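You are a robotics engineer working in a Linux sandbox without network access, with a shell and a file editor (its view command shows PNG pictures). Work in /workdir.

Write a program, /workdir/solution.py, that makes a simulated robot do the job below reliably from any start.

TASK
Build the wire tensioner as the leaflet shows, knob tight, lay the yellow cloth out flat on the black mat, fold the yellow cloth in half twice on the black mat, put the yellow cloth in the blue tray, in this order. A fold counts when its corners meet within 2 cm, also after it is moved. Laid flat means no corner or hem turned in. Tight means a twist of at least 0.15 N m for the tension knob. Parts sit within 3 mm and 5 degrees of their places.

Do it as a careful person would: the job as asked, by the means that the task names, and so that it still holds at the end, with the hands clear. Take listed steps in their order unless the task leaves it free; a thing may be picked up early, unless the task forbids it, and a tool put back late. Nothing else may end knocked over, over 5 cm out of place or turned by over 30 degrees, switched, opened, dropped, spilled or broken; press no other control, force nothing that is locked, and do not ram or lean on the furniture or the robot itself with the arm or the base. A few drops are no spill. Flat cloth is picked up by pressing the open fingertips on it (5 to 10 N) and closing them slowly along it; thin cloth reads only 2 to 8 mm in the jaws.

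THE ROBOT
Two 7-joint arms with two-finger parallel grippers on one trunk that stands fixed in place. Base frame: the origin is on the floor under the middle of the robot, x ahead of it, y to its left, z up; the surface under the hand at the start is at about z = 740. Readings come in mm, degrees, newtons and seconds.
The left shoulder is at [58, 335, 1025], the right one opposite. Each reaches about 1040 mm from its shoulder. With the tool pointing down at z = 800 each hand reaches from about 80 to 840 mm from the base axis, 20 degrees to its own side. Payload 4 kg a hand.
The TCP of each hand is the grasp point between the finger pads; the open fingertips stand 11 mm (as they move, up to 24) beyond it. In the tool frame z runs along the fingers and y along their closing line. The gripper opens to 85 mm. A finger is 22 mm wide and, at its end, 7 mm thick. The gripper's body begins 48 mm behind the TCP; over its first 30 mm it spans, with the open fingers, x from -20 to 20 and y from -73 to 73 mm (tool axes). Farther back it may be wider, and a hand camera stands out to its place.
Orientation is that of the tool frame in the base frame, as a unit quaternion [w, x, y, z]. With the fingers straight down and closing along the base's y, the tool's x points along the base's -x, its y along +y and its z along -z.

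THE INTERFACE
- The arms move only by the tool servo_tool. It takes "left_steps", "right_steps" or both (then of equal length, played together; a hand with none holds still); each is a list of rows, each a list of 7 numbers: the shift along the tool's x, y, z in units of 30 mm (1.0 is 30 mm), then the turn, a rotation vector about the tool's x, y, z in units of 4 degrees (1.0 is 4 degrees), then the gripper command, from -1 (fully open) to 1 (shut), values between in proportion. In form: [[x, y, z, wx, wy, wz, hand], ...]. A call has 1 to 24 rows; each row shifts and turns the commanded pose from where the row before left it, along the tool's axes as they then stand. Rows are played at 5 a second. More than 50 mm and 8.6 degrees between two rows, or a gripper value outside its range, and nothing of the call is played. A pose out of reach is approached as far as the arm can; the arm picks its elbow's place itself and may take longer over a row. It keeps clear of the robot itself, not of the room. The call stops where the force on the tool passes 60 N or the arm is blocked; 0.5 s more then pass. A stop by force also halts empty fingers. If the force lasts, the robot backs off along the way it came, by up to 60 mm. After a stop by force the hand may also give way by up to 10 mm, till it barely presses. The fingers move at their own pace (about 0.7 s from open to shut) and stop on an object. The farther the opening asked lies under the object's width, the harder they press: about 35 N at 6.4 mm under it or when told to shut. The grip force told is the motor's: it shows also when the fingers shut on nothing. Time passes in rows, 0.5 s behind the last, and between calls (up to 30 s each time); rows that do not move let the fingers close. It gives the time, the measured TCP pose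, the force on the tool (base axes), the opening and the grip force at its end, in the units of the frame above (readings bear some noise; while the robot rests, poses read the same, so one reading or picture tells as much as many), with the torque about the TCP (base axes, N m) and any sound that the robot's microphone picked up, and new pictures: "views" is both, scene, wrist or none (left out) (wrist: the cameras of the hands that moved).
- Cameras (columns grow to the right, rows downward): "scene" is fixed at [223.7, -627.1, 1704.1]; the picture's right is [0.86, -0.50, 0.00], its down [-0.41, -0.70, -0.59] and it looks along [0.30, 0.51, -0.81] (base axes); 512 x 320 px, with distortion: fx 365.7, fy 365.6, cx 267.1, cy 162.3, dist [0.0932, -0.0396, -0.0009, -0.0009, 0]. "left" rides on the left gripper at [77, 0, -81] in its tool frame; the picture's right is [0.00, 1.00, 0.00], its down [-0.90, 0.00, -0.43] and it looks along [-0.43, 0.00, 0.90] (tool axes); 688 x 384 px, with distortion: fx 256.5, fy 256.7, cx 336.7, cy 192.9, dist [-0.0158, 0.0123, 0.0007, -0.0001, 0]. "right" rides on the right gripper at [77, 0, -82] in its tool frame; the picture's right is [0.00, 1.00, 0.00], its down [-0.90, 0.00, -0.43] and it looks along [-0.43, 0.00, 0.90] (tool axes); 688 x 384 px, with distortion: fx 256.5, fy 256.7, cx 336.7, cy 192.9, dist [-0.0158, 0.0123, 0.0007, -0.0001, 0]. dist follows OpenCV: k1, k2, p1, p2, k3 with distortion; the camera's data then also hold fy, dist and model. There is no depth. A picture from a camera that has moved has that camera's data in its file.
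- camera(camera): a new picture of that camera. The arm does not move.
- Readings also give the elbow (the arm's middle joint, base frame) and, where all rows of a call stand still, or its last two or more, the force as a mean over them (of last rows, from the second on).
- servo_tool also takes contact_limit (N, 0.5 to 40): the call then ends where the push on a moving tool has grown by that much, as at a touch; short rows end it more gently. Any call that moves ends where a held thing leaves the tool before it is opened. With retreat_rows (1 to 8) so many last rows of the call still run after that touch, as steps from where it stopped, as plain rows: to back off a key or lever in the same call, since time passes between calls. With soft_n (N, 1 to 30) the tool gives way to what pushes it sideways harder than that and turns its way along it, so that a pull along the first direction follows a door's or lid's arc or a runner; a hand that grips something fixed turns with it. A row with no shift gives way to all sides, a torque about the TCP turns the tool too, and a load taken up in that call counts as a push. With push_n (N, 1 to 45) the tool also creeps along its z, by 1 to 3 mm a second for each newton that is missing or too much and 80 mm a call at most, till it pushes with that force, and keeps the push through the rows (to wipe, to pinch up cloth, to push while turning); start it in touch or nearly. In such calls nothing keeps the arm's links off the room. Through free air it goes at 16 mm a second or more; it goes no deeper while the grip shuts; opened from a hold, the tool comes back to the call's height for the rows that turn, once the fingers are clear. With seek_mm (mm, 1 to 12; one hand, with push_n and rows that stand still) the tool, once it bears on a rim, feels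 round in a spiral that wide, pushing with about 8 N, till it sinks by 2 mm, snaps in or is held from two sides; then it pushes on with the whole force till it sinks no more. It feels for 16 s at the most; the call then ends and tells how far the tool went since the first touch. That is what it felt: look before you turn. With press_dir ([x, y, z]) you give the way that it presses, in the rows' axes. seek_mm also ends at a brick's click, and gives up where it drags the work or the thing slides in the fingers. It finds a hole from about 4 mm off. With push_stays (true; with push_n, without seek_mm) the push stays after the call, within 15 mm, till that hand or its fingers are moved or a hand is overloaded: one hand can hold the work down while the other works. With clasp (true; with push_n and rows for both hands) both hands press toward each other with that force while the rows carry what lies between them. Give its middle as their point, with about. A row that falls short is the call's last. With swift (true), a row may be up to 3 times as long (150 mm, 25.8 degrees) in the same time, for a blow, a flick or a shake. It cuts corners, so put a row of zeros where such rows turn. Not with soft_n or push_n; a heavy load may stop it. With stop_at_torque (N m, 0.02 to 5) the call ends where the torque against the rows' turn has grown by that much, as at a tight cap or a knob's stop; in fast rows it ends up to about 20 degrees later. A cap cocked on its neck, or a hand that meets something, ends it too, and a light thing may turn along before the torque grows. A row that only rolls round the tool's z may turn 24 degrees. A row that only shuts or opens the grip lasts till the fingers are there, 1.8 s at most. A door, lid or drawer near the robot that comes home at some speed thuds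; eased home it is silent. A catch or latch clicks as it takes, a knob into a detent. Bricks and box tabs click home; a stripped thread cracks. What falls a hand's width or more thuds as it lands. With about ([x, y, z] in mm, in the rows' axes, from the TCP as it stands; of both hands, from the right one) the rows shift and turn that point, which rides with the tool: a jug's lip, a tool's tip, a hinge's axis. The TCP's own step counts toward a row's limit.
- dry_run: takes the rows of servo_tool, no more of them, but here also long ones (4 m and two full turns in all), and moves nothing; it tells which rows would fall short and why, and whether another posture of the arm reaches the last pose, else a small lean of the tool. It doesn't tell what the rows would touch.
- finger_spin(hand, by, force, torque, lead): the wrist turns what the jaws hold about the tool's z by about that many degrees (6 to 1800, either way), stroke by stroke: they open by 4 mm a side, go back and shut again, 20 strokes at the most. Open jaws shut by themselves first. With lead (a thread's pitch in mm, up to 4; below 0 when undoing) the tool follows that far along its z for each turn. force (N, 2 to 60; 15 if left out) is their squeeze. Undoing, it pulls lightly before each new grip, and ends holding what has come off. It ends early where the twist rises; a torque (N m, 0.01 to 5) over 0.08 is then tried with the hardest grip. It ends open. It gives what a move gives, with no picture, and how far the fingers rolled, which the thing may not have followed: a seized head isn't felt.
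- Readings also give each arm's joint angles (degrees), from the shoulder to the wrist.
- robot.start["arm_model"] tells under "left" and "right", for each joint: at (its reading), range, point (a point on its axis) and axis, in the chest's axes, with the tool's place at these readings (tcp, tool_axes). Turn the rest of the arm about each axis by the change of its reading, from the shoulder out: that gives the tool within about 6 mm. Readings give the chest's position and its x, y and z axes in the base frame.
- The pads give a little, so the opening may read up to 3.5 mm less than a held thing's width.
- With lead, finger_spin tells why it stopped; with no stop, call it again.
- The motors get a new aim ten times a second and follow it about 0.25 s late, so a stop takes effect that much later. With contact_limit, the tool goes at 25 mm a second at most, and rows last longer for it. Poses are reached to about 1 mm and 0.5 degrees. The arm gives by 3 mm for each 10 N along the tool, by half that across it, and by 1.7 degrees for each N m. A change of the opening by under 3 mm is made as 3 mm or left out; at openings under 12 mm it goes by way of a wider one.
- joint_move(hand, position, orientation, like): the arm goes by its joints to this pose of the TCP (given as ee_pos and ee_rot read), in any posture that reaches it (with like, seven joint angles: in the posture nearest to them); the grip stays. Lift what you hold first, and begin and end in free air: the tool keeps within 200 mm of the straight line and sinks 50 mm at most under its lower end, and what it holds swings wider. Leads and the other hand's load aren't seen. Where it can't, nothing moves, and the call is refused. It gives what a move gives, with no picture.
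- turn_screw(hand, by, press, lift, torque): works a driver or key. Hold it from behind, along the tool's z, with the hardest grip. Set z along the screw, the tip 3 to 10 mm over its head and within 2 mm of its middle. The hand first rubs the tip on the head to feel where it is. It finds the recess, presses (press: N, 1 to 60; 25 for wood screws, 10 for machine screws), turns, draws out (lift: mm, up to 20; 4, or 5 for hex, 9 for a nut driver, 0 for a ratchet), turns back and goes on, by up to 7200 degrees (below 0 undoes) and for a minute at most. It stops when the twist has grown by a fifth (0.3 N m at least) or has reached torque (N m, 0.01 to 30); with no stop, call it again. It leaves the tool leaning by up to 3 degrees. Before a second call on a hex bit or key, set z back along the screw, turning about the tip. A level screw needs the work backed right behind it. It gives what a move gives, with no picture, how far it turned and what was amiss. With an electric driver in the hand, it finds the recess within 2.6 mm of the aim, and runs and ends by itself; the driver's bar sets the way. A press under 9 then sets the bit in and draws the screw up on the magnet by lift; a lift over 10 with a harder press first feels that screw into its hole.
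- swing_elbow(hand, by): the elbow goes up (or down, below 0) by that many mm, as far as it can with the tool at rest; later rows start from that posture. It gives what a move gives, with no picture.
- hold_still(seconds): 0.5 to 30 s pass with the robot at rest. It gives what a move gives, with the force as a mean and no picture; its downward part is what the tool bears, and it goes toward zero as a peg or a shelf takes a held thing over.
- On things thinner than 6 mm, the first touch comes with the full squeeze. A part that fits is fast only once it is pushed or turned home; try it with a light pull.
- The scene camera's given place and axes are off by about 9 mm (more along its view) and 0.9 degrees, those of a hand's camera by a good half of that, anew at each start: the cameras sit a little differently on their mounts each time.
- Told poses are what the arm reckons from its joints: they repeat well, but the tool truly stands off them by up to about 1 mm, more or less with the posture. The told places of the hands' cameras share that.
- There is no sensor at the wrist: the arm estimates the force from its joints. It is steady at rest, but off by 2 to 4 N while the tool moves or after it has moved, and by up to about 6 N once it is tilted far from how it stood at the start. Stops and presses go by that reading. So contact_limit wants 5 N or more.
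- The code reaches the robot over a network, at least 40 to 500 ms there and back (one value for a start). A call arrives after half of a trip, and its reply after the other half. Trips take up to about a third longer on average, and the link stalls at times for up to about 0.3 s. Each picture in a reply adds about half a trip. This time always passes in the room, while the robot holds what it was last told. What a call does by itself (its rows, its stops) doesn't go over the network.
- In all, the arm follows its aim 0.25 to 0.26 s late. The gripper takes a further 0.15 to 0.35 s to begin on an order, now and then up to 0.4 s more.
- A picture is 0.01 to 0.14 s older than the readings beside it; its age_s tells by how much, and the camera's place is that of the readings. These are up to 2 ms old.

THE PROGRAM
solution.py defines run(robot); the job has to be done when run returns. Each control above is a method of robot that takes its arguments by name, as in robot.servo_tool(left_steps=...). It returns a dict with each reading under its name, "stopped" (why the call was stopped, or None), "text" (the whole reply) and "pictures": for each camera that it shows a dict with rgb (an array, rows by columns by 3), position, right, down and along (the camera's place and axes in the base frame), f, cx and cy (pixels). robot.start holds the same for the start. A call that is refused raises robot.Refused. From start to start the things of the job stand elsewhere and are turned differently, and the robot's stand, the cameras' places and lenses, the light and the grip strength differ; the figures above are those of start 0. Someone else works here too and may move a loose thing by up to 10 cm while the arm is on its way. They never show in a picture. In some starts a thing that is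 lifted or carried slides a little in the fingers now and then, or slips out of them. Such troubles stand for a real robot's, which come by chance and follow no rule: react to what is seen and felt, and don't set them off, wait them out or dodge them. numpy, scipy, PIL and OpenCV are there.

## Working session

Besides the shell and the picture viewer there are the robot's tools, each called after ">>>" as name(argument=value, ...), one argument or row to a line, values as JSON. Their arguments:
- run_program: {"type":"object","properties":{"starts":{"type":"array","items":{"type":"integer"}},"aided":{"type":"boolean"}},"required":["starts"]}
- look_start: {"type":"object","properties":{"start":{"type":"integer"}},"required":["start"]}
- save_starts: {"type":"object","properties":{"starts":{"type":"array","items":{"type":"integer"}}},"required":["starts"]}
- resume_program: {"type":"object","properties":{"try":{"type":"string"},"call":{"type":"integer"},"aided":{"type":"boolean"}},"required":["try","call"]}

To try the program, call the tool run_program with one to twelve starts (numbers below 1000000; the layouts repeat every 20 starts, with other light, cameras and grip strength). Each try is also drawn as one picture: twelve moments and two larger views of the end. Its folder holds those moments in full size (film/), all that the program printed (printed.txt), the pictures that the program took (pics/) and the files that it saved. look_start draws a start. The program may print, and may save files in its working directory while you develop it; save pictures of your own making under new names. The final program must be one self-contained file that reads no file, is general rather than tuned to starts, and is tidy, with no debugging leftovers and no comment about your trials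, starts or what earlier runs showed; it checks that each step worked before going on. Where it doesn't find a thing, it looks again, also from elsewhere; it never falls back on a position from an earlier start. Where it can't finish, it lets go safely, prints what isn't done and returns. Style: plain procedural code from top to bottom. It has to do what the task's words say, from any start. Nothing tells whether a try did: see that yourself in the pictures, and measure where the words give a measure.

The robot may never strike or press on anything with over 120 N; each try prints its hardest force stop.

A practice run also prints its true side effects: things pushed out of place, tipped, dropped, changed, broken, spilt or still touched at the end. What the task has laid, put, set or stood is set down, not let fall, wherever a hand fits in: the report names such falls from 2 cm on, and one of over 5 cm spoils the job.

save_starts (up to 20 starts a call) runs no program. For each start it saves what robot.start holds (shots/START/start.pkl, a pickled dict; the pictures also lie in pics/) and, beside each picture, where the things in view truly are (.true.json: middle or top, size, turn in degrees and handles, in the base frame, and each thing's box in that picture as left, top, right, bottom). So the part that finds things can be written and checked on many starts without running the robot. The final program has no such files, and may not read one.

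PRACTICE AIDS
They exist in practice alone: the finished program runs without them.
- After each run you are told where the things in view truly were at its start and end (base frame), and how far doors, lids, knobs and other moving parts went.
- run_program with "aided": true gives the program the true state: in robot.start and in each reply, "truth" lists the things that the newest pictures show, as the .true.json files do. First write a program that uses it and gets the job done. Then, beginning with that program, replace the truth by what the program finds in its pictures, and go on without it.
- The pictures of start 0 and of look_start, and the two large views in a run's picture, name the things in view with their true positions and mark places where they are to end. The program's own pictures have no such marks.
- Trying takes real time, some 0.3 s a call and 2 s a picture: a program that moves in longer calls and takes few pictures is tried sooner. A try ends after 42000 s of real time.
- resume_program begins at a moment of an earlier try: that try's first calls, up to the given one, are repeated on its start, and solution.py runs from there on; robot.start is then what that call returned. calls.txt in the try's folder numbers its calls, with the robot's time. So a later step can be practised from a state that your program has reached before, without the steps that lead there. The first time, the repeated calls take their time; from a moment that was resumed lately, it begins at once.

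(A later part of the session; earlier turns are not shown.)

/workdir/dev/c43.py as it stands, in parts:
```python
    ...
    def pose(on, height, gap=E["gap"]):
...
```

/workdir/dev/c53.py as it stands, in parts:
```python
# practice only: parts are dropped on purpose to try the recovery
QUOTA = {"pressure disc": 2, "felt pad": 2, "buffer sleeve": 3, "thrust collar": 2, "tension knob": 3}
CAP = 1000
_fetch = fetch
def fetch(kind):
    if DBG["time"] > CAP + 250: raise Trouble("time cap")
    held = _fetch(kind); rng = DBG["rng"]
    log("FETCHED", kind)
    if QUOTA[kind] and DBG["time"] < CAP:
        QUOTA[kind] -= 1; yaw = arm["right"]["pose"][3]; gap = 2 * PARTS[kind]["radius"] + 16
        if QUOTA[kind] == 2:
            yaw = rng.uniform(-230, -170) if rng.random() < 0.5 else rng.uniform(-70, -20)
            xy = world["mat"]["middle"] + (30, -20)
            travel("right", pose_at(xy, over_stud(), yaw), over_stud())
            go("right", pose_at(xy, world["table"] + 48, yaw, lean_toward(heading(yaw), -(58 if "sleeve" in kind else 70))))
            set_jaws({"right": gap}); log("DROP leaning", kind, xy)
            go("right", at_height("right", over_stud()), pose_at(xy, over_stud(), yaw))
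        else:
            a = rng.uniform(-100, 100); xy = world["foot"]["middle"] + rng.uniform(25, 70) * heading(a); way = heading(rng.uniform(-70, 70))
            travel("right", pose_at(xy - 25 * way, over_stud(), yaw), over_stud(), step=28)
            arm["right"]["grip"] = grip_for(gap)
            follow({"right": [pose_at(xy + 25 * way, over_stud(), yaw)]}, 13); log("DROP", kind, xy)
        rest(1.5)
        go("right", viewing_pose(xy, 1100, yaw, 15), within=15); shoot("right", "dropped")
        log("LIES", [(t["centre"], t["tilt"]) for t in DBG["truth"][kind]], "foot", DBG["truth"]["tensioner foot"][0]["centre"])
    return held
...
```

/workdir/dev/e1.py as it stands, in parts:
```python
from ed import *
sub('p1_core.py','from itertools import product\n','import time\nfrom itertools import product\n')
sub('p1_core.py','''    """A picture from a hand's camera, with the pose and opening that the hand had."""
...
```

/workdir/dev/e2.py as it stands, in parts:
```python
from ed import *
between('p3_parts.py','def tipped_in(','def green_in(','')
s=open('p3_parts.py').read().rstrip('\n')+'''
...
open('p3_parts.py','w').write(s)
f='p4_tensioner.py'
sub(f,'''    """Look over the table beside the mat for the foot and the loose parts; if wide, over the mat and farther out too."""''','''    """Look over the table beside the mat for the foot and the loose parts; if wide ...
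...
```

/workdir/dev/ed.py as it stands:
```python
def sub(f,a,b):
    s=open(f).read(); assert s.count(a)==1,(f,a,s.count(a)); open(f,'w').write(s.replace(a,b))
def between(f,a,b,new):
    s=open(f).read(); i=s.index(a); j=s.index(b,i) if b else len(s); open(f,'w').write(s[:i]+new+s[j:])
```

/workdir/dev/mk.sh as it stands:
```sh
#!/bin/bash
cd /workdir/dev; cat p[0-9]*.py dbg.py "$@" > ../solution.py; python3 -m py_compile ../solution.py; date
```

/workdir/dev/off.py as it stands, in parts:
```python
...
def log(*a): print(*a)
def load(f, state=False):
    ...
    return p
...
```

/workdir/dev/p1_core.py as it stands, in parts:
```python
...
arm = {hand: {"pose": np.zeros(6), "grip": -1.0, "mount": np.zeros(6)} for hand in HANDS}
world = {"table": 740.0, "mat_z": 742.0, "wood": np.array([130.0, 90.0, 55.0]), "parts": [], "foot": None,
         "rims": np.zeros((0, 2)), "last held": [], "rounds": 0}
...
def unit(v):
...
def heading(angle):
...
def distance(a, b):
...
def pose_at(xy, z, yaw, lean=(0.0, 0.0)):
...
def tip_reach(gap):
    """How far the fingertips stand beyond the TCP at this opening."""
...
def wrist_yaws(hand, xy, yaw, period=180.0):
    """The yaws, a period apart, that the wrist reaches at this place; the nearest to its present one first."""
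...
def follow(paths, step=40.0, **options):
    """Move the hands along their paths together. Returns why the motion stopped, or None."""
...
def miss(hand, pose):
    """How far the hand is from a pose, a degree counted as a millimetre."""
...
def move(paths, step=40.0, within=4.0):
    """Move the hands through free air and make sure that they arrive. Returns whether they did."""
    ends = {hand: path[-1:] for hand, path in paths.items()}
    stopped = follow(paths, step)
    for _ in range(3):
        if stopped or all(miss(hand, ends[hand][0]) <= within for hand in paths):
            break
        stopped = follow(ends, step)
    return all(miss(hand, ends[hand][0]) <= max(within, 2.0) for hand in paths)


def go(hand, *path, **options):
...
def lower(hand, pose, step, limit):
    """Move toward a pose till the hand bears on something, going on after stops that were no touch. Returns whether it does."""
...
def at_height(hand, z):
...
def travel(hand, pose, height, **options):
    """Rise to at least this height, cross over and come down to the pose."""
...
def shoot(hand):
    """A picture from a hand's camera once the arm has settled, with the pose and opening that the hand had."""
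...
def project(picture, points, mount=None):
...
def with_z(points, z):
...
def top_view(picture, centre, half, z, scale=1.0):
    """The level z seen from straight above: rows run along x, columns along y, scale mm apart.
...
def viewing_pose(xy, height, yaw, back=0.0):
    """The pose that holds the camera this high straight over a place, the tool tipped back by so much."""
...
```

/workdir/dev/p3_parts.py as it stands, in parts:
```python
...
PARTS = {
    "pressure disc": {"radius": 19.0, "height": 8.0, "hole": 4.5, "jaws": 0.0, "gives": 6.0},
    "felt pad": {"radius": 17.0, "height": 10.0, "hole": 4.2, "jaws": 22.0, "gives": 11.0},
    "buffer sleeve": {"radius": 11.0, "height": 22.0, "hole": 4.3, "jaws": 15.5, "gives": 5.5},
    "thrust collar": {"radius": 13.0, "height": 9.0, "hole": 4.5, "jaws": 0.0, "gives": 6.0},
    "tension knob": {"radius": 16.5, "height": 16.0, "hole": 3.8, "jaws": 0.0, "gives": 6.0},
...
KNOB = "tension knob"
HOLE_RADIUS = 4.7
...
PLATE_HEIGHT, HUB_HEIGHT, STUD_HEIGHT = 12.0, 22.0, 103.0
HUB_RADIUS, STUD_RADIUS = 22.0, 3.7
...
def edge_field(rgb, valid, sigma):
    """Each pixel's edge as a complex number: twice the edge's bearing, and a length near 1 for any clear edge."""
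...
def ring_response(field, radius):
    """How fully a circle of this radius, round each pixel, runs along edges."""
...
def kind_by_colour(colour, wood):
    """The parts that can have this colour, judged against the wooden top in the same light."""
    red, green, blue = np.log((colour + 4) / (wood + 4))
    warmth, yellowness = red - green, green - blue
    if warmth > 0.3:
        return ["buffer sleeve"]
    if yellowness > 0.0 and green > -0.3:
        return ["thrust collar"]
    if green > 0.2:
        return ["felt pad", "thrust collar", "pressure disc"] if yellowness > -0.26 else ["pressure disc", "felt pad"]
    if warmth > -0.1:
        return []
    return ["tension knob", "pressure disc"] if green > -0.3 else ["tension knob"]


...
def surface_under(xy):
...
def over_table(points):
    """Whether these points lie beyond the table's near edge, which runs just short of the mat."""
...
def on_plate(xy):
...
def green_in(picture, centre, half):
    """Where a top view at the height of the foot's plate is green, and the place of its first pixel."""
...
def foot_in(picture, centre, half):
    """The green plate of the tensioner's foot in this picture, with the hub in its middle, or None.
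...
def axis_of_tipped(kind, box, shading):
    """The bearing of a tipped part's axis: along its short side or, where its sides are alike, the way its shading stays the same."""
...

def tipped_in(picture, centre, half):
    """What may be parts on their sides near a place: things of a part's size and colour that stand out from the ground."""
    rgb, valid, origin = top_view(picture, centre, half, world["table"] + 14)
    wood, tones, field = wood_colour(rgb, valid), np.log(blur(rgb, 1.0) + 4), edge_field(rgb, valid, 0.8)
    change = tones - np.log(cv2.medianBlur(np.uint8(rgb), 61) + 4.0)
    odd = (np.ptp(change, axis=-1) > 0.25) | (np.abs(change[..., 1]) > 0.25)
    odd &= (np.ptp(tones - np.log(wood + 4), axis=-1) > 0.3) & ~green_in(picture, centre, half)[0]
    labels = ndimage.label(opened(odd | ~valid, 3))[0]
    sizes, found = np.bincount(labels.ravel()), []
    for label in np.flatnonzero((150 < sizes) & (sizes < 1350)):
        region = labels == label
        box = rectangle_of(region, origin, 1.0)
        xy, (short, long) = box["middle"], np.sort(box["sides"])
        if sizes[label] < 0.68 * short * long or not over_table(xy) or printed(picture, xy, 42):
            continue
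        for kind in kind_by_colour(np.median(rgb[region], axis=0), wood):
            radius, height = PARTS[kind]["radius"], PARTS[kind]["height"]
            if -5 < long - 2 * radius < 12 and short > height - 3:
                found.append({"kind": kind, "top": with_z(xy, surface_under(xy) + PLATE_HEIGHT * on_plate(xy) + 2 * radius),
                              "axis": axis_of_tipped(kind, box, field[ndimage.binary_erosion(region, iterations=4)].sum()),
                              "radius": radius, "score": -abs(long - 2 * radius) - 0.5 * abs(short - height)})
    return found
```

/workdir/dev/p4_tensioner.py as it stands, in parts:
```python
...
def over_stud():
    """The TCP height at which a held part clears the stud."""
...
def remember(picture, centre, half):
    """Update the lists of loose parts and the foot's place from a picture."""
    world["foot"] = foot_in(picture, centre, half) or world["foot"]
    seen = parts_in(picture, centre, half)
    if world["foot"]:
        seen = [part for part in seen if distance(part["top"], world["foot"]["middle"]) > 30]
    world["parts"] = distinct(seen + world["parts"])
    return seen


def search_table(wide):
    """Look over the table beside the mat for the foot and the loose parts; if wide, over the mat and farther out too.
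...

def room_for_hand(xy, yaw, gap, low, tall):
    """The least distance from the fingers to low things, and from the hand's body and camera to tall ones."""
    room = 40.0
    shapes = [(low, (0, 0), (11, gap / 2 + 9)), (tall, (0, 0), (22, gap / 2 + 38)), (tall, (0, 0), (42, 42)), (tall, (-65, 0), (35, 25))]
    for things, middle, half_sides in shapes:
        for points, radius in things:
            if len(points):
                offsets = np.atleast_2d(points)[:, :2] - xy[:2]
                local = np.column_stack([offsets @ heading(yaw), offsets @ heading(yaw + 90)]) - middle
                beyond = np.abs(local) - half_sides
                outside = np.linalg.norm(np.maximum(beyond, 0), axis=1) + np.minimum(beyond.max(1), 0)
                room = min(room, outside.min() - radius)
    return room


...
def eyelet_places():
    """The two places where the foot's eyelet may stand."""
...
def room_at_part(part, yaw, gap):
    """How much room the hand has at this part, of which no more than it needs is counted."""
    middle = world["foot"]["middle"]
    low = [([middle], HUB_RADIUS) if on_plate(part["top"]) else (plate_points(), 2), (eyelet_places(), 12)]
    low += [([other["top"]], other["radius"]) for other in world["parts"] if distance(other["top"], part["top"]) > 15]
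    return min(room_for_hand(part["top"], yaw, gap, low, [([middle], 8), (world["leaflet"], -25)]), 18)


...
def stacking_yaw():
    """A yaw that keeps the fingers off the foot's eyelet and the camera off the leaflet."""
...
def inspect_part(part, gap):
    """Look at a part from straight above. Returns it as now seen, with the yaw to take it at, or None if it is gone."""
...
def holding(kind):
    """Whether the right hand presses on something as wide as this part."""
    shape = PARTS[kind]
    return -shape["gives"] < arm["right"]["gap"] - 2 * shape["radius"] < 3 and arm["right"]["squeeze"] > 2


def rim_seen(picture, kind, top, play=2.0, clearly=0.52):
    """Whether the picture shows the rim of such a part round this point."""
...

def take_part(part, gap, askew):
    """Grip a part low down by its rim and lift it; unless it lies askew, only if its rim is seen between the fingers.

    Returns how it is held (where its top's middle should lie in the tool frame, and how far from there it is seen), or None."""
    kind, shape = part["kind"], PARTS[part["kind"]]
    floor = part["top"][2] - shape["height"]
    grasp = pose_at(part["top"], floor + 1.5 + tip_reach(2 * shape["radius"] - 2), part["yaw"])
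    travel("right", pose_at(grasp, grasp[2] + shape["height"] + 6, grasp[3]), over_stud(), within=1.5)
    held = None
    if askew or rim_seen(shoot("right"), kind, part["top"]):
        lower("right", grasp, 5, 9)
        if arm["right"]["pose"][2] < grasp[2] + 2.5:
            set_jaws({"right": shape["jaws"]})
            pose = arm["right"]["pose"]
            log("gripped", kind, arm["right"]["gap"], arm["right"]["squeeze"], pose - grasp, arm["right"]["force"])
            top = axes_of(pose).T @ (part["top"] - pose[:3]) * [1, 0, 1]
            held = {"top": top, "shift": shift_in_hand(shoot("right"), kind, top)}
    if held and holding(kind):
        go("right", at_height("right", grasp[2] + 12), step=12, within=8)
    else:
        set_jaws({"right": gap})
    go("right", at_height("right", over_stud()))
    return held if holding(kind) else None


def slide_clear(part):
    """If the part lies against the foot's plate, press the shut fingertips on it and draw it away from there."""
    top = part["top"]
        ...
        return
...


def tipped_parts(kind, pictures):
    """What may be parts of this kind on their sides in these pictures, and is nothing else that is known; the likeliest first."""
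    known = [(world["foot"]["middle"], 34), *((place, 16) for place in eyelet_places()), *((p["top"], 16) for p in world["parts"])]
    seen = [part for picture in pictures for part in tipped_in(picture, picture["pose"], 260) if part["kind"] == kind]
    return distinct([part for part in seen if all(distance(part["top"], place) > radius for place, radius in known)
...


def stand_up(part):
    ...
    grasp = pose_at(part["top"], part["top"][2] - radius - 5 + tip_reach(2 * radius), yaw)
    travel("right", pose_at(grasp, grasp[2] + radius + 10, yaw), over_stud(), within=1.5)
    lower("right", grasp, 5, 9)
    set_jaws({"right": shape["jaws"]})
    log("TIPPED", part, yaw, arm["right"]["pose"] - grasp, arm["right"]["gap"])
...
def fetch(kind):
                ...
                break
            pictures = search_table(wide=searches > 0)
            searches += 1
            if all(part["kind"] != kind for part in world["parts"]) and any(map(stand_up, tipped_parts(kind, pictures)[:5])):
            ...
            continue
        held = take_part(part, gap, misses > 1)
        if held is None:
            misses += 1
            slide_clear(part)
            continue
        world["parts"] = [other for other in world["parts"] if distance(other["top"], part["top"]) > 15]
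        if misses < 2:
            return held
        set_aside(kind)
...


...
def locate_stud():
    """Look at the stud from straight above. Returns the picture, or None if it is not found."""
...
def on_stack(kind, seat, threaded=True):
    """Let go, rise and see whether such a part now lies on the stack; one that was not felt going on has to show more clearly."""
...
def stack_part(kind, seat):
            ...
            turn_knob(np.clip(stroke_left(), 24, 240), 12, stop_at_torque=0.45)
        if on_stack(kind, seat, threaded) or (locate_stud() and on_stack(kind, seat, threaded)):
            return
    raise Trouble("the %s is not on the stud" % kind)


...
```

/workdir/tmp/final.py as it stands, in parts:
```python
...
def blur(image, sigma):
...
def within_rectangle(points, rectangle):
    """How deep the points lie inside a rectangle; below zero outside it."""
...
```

View /workdir/tmp/m.png

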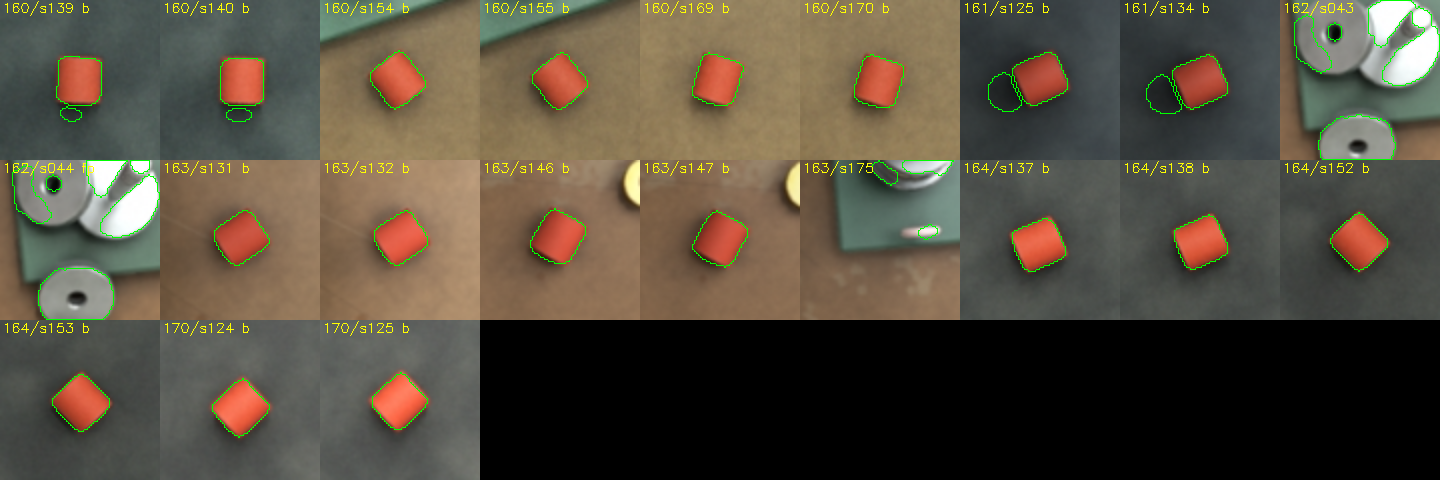

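```bash
cd /workdir/dev; cat > e3.py <<'E'
from ed import *
f='p1_core.py'
sub(f,'''        if stopped or all(miss(hand, ends[hand][0]) <= within for hand in paths):''','''        held_back = any(np.linalg.norm(arm[hand]["force"]) > 22 for hand in paths)
        if stopped or held_back or all(miss(hand, ends[hand][0]) <= within for hand in paths):''')
f='p3_parts.py'
sub(f,'if warmth > 0.3:','if warmth > 0.15:')
sub(f,'if green > 0.2:','if green > 0.3:')
sub(f,'''def tipped_in(picture, centre, half):
    """What may be parts on their sides near a place: things of a part's size and colour that stand out from the ground."""
''','''def tipped_in(picture, kind, centre, half):
    """What may be parts of this kind on their sides near a place: things of that size and colour that stand out from the ground."""
    radius, height = PARTS[kind]["radius"], PARTS[kind]["height"]
''')
sub(f,'''(np.abs(change[..., 1]) > 0.25)''','''(change[..., 1] * (-1 if kind == KNOB else 1) > 0.25)''')
between(f,'''        for kind in kind_by_colour(np.median(rgb[region]''',None,'''        if kind in kind_by_colour(np.median(rgb[region], axis=0), wood) and -5 < long - 2 * radius < 12 and short > height - 3:
            found.append({"kind": kind, "top": with_z(xy, surface_under(xy) + PLATE_HEIGHT * on_plate(xy) + 2 * radius),
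                          "axis": axis_of_tipped(kind, box, field[ndimage.binary_erosion(region, iterations=4)].sum()),
                          "radius": radius, "score": -abs(long - 2 * radius) - 0.5 * abs(short - height)})
    return found


def holes_in(picture, centre, half):
    """The places near this one where a part shows its dark hole, also one that leans or lies on another; the clearest first."""
    rgb, valid, origin = top_view(picture, centre, half, world["table"] + 18)
    hole, grey = ring_response(edge_field(rgb, valid, 0.8), HOLE_RADIUS), np.log(rgb.mean(-1) + 12)
    found = (hole > 0.55) & (hole == ndimage.maximum_filter(hole, 15)) & (blur(grey, 2) < blur(grey, 6) - 0.1)
    return [origin + spot for spot in sorted(np.argwhere(found), key=lambda spot: -hole[tuple(spot)])]
''')
f='p4_tensioner.py'
sub(f,'''    world["foot"] = foot_in(picture, centre, half) or world["foot"]
    seen =''','''    foot = foot_in(picture, centre, half)
    if foot and not (world["foot"] and distance(foot["middle"], world["foot"]["middle"]) < 15):
        world["foot"] = foot
    seen =''')
sub(f,'''def room_for_hand(xy, yaw, gap, low, tall):
    """The least distance from the fingers to low things, and from the hand's body and camera to tall ones."""
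    room = 40.0
    shapes = [(low, (0, 0), (11, gap / 2 + 9)), (tall, (0, 0), (22, gap / 2 + 38)), (tall, (0, 0), (42, 42)), (tall, (-65, 0), (35, 25))]
''','''def room_for_hand(xy, yaw, gap, low, tall, middling=()):
    """The least distance from the fingers to low things, from the knuckles and camera to middling ones, and from all to tall ones."""
    room, higher = 40.0, [*middling, *tall]
    shapes = [(low, (0, 0), (11, gap / 2 + 9)), (higher, (0, 0), (22, gap / 2 + 38)), (higher, (-65, 0), (35, 25)),
              (tall, (0, 0), (42, 42))]
''')
sub(f,'''gap, low, [([middle], 8), (world["leaflet"], -25)]), 18)''','''gap, low, [(world["leaflet"], -25)], [([middle], 8)]), 18)''')
sub(f,'''< 3 and arm["right"]["squeeze"] > 2''','''< 2 and arm["right"]["squeeze"] > 2''')
sub(f,'''def take_part(part, gap, askew):''','''def come_down(part, pose, gap):
    """Bring the hand to a pose just over a part, feeling its way down where there is little room. Returns whether it got there."""
    if room_at_part(part, pose[3], gap) > 8 and distance(part["top"], world["foot"]["middle"]) > 75:
        return travel("right", pose, over_stud(), within=1.5)
    travel("right", pose_at(pose, over_stud(), pose[3]), over_stud(), within=1.5)
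    return not lower("right", pose, 5, 9) and go("right", pose, within=1.5)


def take_part(part, gap, askew):''')
sub(f,'''    travel("right", pose_at(grasp, grasp[2] + shape["height"] + 6, grasp[3]), over_stud(), within=1.5)
    held = None
    if askew or rim_seen(shoot("right"), kind, part["top"]):''','''    held, above = None, pose_at(grasp, grasp[2] + shape["height"] + 6, grasp[3])
    if come_down(part, above, gap) and (askew or rim_seen(shoot("right"), kind, part["top"])):''')
between(f,'def slide_clear(','def tipped_parts(','''def free_place(xy):
    """The nearest place, clear of the foot and of other parts, to which a part can be drawn from here without meeting them."""
    foot = world["foot"]
    things = [(foot["middle"], HUB_RADIUS), *((place, 12) for place in eyelet_places())]
    things += [(other["top"][:2], other["radius"] + 6) for other in world["parts"] if distance(other["top"], xy) > 15]

    def cost(goal):
        way = np.linspace(xy, goal, 12)
        crowding = sum(max(min(radius + 21, distance(xy, place)) - np.linalg.norm(way - place, axis=1).min(), 0)
                       for place, radius in things)
        crowding += max(within_rectangle(goal, foot) + 42, 0) + 60 - np.linalg.norm(world["leaflet"] - goal, axis=1).min(initial=60)
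        return distance(xy, goal) + 8 * crowding + 1000 * (not over_table(goal - (30, 0)))

    return min((xy + length * heading(turn) for length in range(30, 120, 10) for turn in range(0, 360, 15)), key=cost)


def slide_clear(xy):
    """Press the shut fingertips on the part that lies here, and draw it to a free place."""
    goal, stud = free_place(xy), [([world["foot"]["middle"]], 8)]
    world["parts"] = [other for other in world["parts"] if distance(other["top"], xy) > 15]
    yaw = max(wrist_yaws("right", xy, 0.0, 10.0), key=lambda yaw: min(
        15, *(room_for_hand(point, yaw, 0, [], [(world["leaflet"], -25)], stud) for point in np.linspace(xy, goal, 4))))
    arm["right"]["grip"] = 1.0
    travel("right", pose_at(xy + 3 * unit(goal - xy), over_stud(), yaw), over_stud(), within=1.5)
    lower("right", at_height("right", world["table"] + tip_reach(0) + 4), 4, 8)
    here = arm["right"]["pose"]
    if 5 < here[2] - tip_reach(0) - world["table"] < 42:
        follow({"right": [here] * 3 + [pose_at(goal, *here[2:4])]}, 4, push_n=6)
    log("SLID", xy, goal, round(here[2] - tip_reach(0) - world["table"]), round(arm["right"]["pose"][2] - tip_reach(0) - world["table"]))
    go("right", at_height("right", over_stud()))


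def clear_foot():
    """Draw whatever part has fallen on the foot, or against it, away from there."""
    for _ in range(6):
        middle = world["foot"]["middle"]
        travel("right", viewing_pose(middle, over_stud() + 105, stacking_yaw(), 15), over_stud(), within=10)
        picture = shoot("right")
        remember(picture, middle, 190)
        fallen = [xy for xy in holes_in(picture, middle, 100) if distance(xy, middle) > 26 and within_rectangle(xy, world["foot"]) > -22]
        if distance(world["foot"]["middle"], middle) < 15:
            if not fallen:
                return
            slide_clear(fallen[0])


''')
sub(f,'''tipped_in(picture, picture["pose"], 260) if part["kind"] == kind]''','''tipped_in(picture, kind, picture["pose"], 260)]''')
sub(f,'''    travel("right", pose_at(grasp, grasp[2] + radius + 10, yaw), over_stud(), within=1.5)
    lower("right", grasp, 5, 9)
''','''    if not come_down(part, pose_at(grasp, grasp[2] + radius + 10, yaw), gap):
        slide_clear(part["top"][:2])
        return True
    lower("right", grasp, 5, 9)
''')
sub(f,'''            pictures = search_table(wide=searches > 0)
''','''            clear_foot()
            pictures = search_table(wide=searches > 0)
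''')
sub(f,'''        held = take_part(part, gap, misses > 1)
        if held is None:
            misses += 1
            slide_clear(part)
            continue
''','''        held = take_part(part, gap, misses > 2)
        if held is None:
            misses, searches = misses + 1, 0
            if misses > 1 or within_rectangle(part["top"], world["foot"]) > -part["radius"] - 15:
                slide_clear(part["top"][:2])
            continue
''')
sub(f,'''        if misses < 2:
            return held''','''        if misses <= 2:
            return held''')
E
python3 e3.py; python3 strip.py; grep -n "room_for_hand" p[5-8]*.py | cut -c1-170; cat > ho.py <<'E'
exec(open('/workdir/dev/off.py').read())
import collections
C=collections.Counter()
for f in sorted(glob.glob('/workdir/runs/125_*/s*locate_stud.png'))+sorted(glob.glob('/workdir/runs/125_*/s*inspect_part.png'))+sorted(glob.glob('/workdir/runs/12[124]_*/s*locate_stud.png'))[::2]:
    p=load(f,True); T=p['truth']; m=world['foot']['middle']
    if distance(m,p['position'])>(75 if 'inspect' in f else 20) or 'tensioner foot' not in T or distance(T['tensioner foot'][0]['centre'],m)>15: continue
    tr=[(k,t) for k in PARTS for t in T.get(k,[]) if distance(t['centre'],m)>20 and t['centre'][2]<800]
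    H=[xy for xy in holes_in(p,m,100) if distance(xy,m)>26 and within_rectangle(xy,world['foot'])>-22]
    for xy in H:
        d=min([distance(xy,t['centre']) for k,t in tr]+[99])
        C['hit' if d<9 else 'false']+=1
        if d>=9 and 'locate' in f: C[f[14:26]+' false %s'%(xy-m).round(-1)]+=1
    for k,t in tr:
        px=project(p,np.array(t['centre']))
        if within_rectangle(t['centre'],world['foot'])>-18 and px[1]>25 and not any(distance(xy,t['centre'])<9 for xy in H): C[f[14:26]+' miss '+k+str(t['tilt'])]+=1
print(C)
E
python3 ho.py | cut -c1-1800
```

```text
undefined: []
unused: []
long lines: [224, 944, 1037, 1702, 1992, 2122, 2231, 2311, 2355] lines 2461
p6_handling.py:48:    return room_for_hand(xy, yaw, gap, [(plate_points(), 2), (world["rims"], 8)], tall_things())
p6_handling.py:258:                        key=lambda p: min(room_for_hand(p["at"], p["line"] + 90, p["gap"] + 16, [(world["rims"], 0)], []), 4))
p7_fold.py:220:        spot = next((xy for xy in spots if room_for_hand(xy, yaw, 0, [], tall_things()) > 12), spots[-1])
Counter({'hit': 313, 'false': 42, '125_start170 false [-40.   0.]': 11, '125_start154 miss pressure disc0': 5, '121_start130 false [-40.   0.]': 4, '121_start131 false [-40.  -0.]': 4, '122_start135 false [-10.  40.]': 4, '124_start146 false [-40.  10.]': 4, '125_start170 false [-40.  10.]': 3, '121_start126 false [-40.  10.]': 3, '122_start139 false [-30.  20.]': 2, '122_start150 false [-40.   0.]': 2, '122_start150 false [-40.  10.]': 2, '125_start164 miss pressure disc34': 1, '125_start160 miss pressure disc27': 1, '125_start161 miss pressure disc160': 1, '125_start163 miss pressure disc28': 1, '121_start129 false [20. 50.]': 1, '122_start140 false [-10.  40.]': 1})
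```

```bash
cd /workdir/dev; cat > e4.py <<'E'
from ed import *
sub('p3_parts.py','''    return [origin + spot for spot in sorted(np.argwhere(found)''','''    found &= blur(green_in(picture, centre, half)[0], 5) < 0.25
    return [origin + spot for spot in sorted(np.argwhere(found)''')
sub('p4_tensioner.py','''        remember(picture, middle, 190)
        fallen = [xy for xy in holes_in(picture, middle, 100) if distance(xy, middle) > 26 and within_rectangle(xy, world["foot"]) > -22]
''','''        places = holes_in(picture, middle, 100) + [part["top"][:2] for part in remember(picture, middle, 190)]
        fallen = [xy for xy in places if distance(xy, middle) > 26 and within_rectangle(xy, world["foot"]) > -22]
''')
sub('p4_tensioner.py','''        if on_stack(kind, seat, threaded) or (locate_stud() and on_stack(kind, seat, threaded)):
            return
''','''        if on_stack(kind, seat, threaded):
            return
        clear_foot()
        if locate_stud() and on_stack(kind, seat, threaded):
            return
''')
E
python3 e4.py; python3 ho.py | cut -c1-1200; python3 strip.py
python3 - <<'E'
from ed import *
sub('c53.py','58 if "sleeve" in kind else 70','62 if "sleeve" in kind else 84')
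sub('c53.py','world["table"] + 48','world["table"] + (48 if "sleeve" in kind else 70)')
sub('c53.py','rng.uniform(25, 70)','rng.uniform(25, 80)')
sub('c53.py','"buffer sleeve": 3','"buffer sleeve": 2')
sub('c53.py','viewing_pose(xy, 1100, yaw, 15)','viewing_pose(xy, 1020, yaw, 15)')
sub('c53.py','CAP = 1000','CAP = 1100')
sub('c53.py','CAP + 250','CAP + 400')
E
./mk.sh cl.py c53.py
```

```text
Counter({'hit': 313, '125_start154 miss pressure disc0': 5, '125_start164 miss pressure disc34': 1, '125_start160 miss pressure disc27': 1, '125_start161 miss pressure disc160': 1, '125_start163 miss pressure disc28': 1})
undefined: []
unused: []
long lines: [224, 1038, 1706, 1996, 2126, 2235, 2315, 2359] lines 2465
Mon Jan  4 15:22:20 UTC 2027
```

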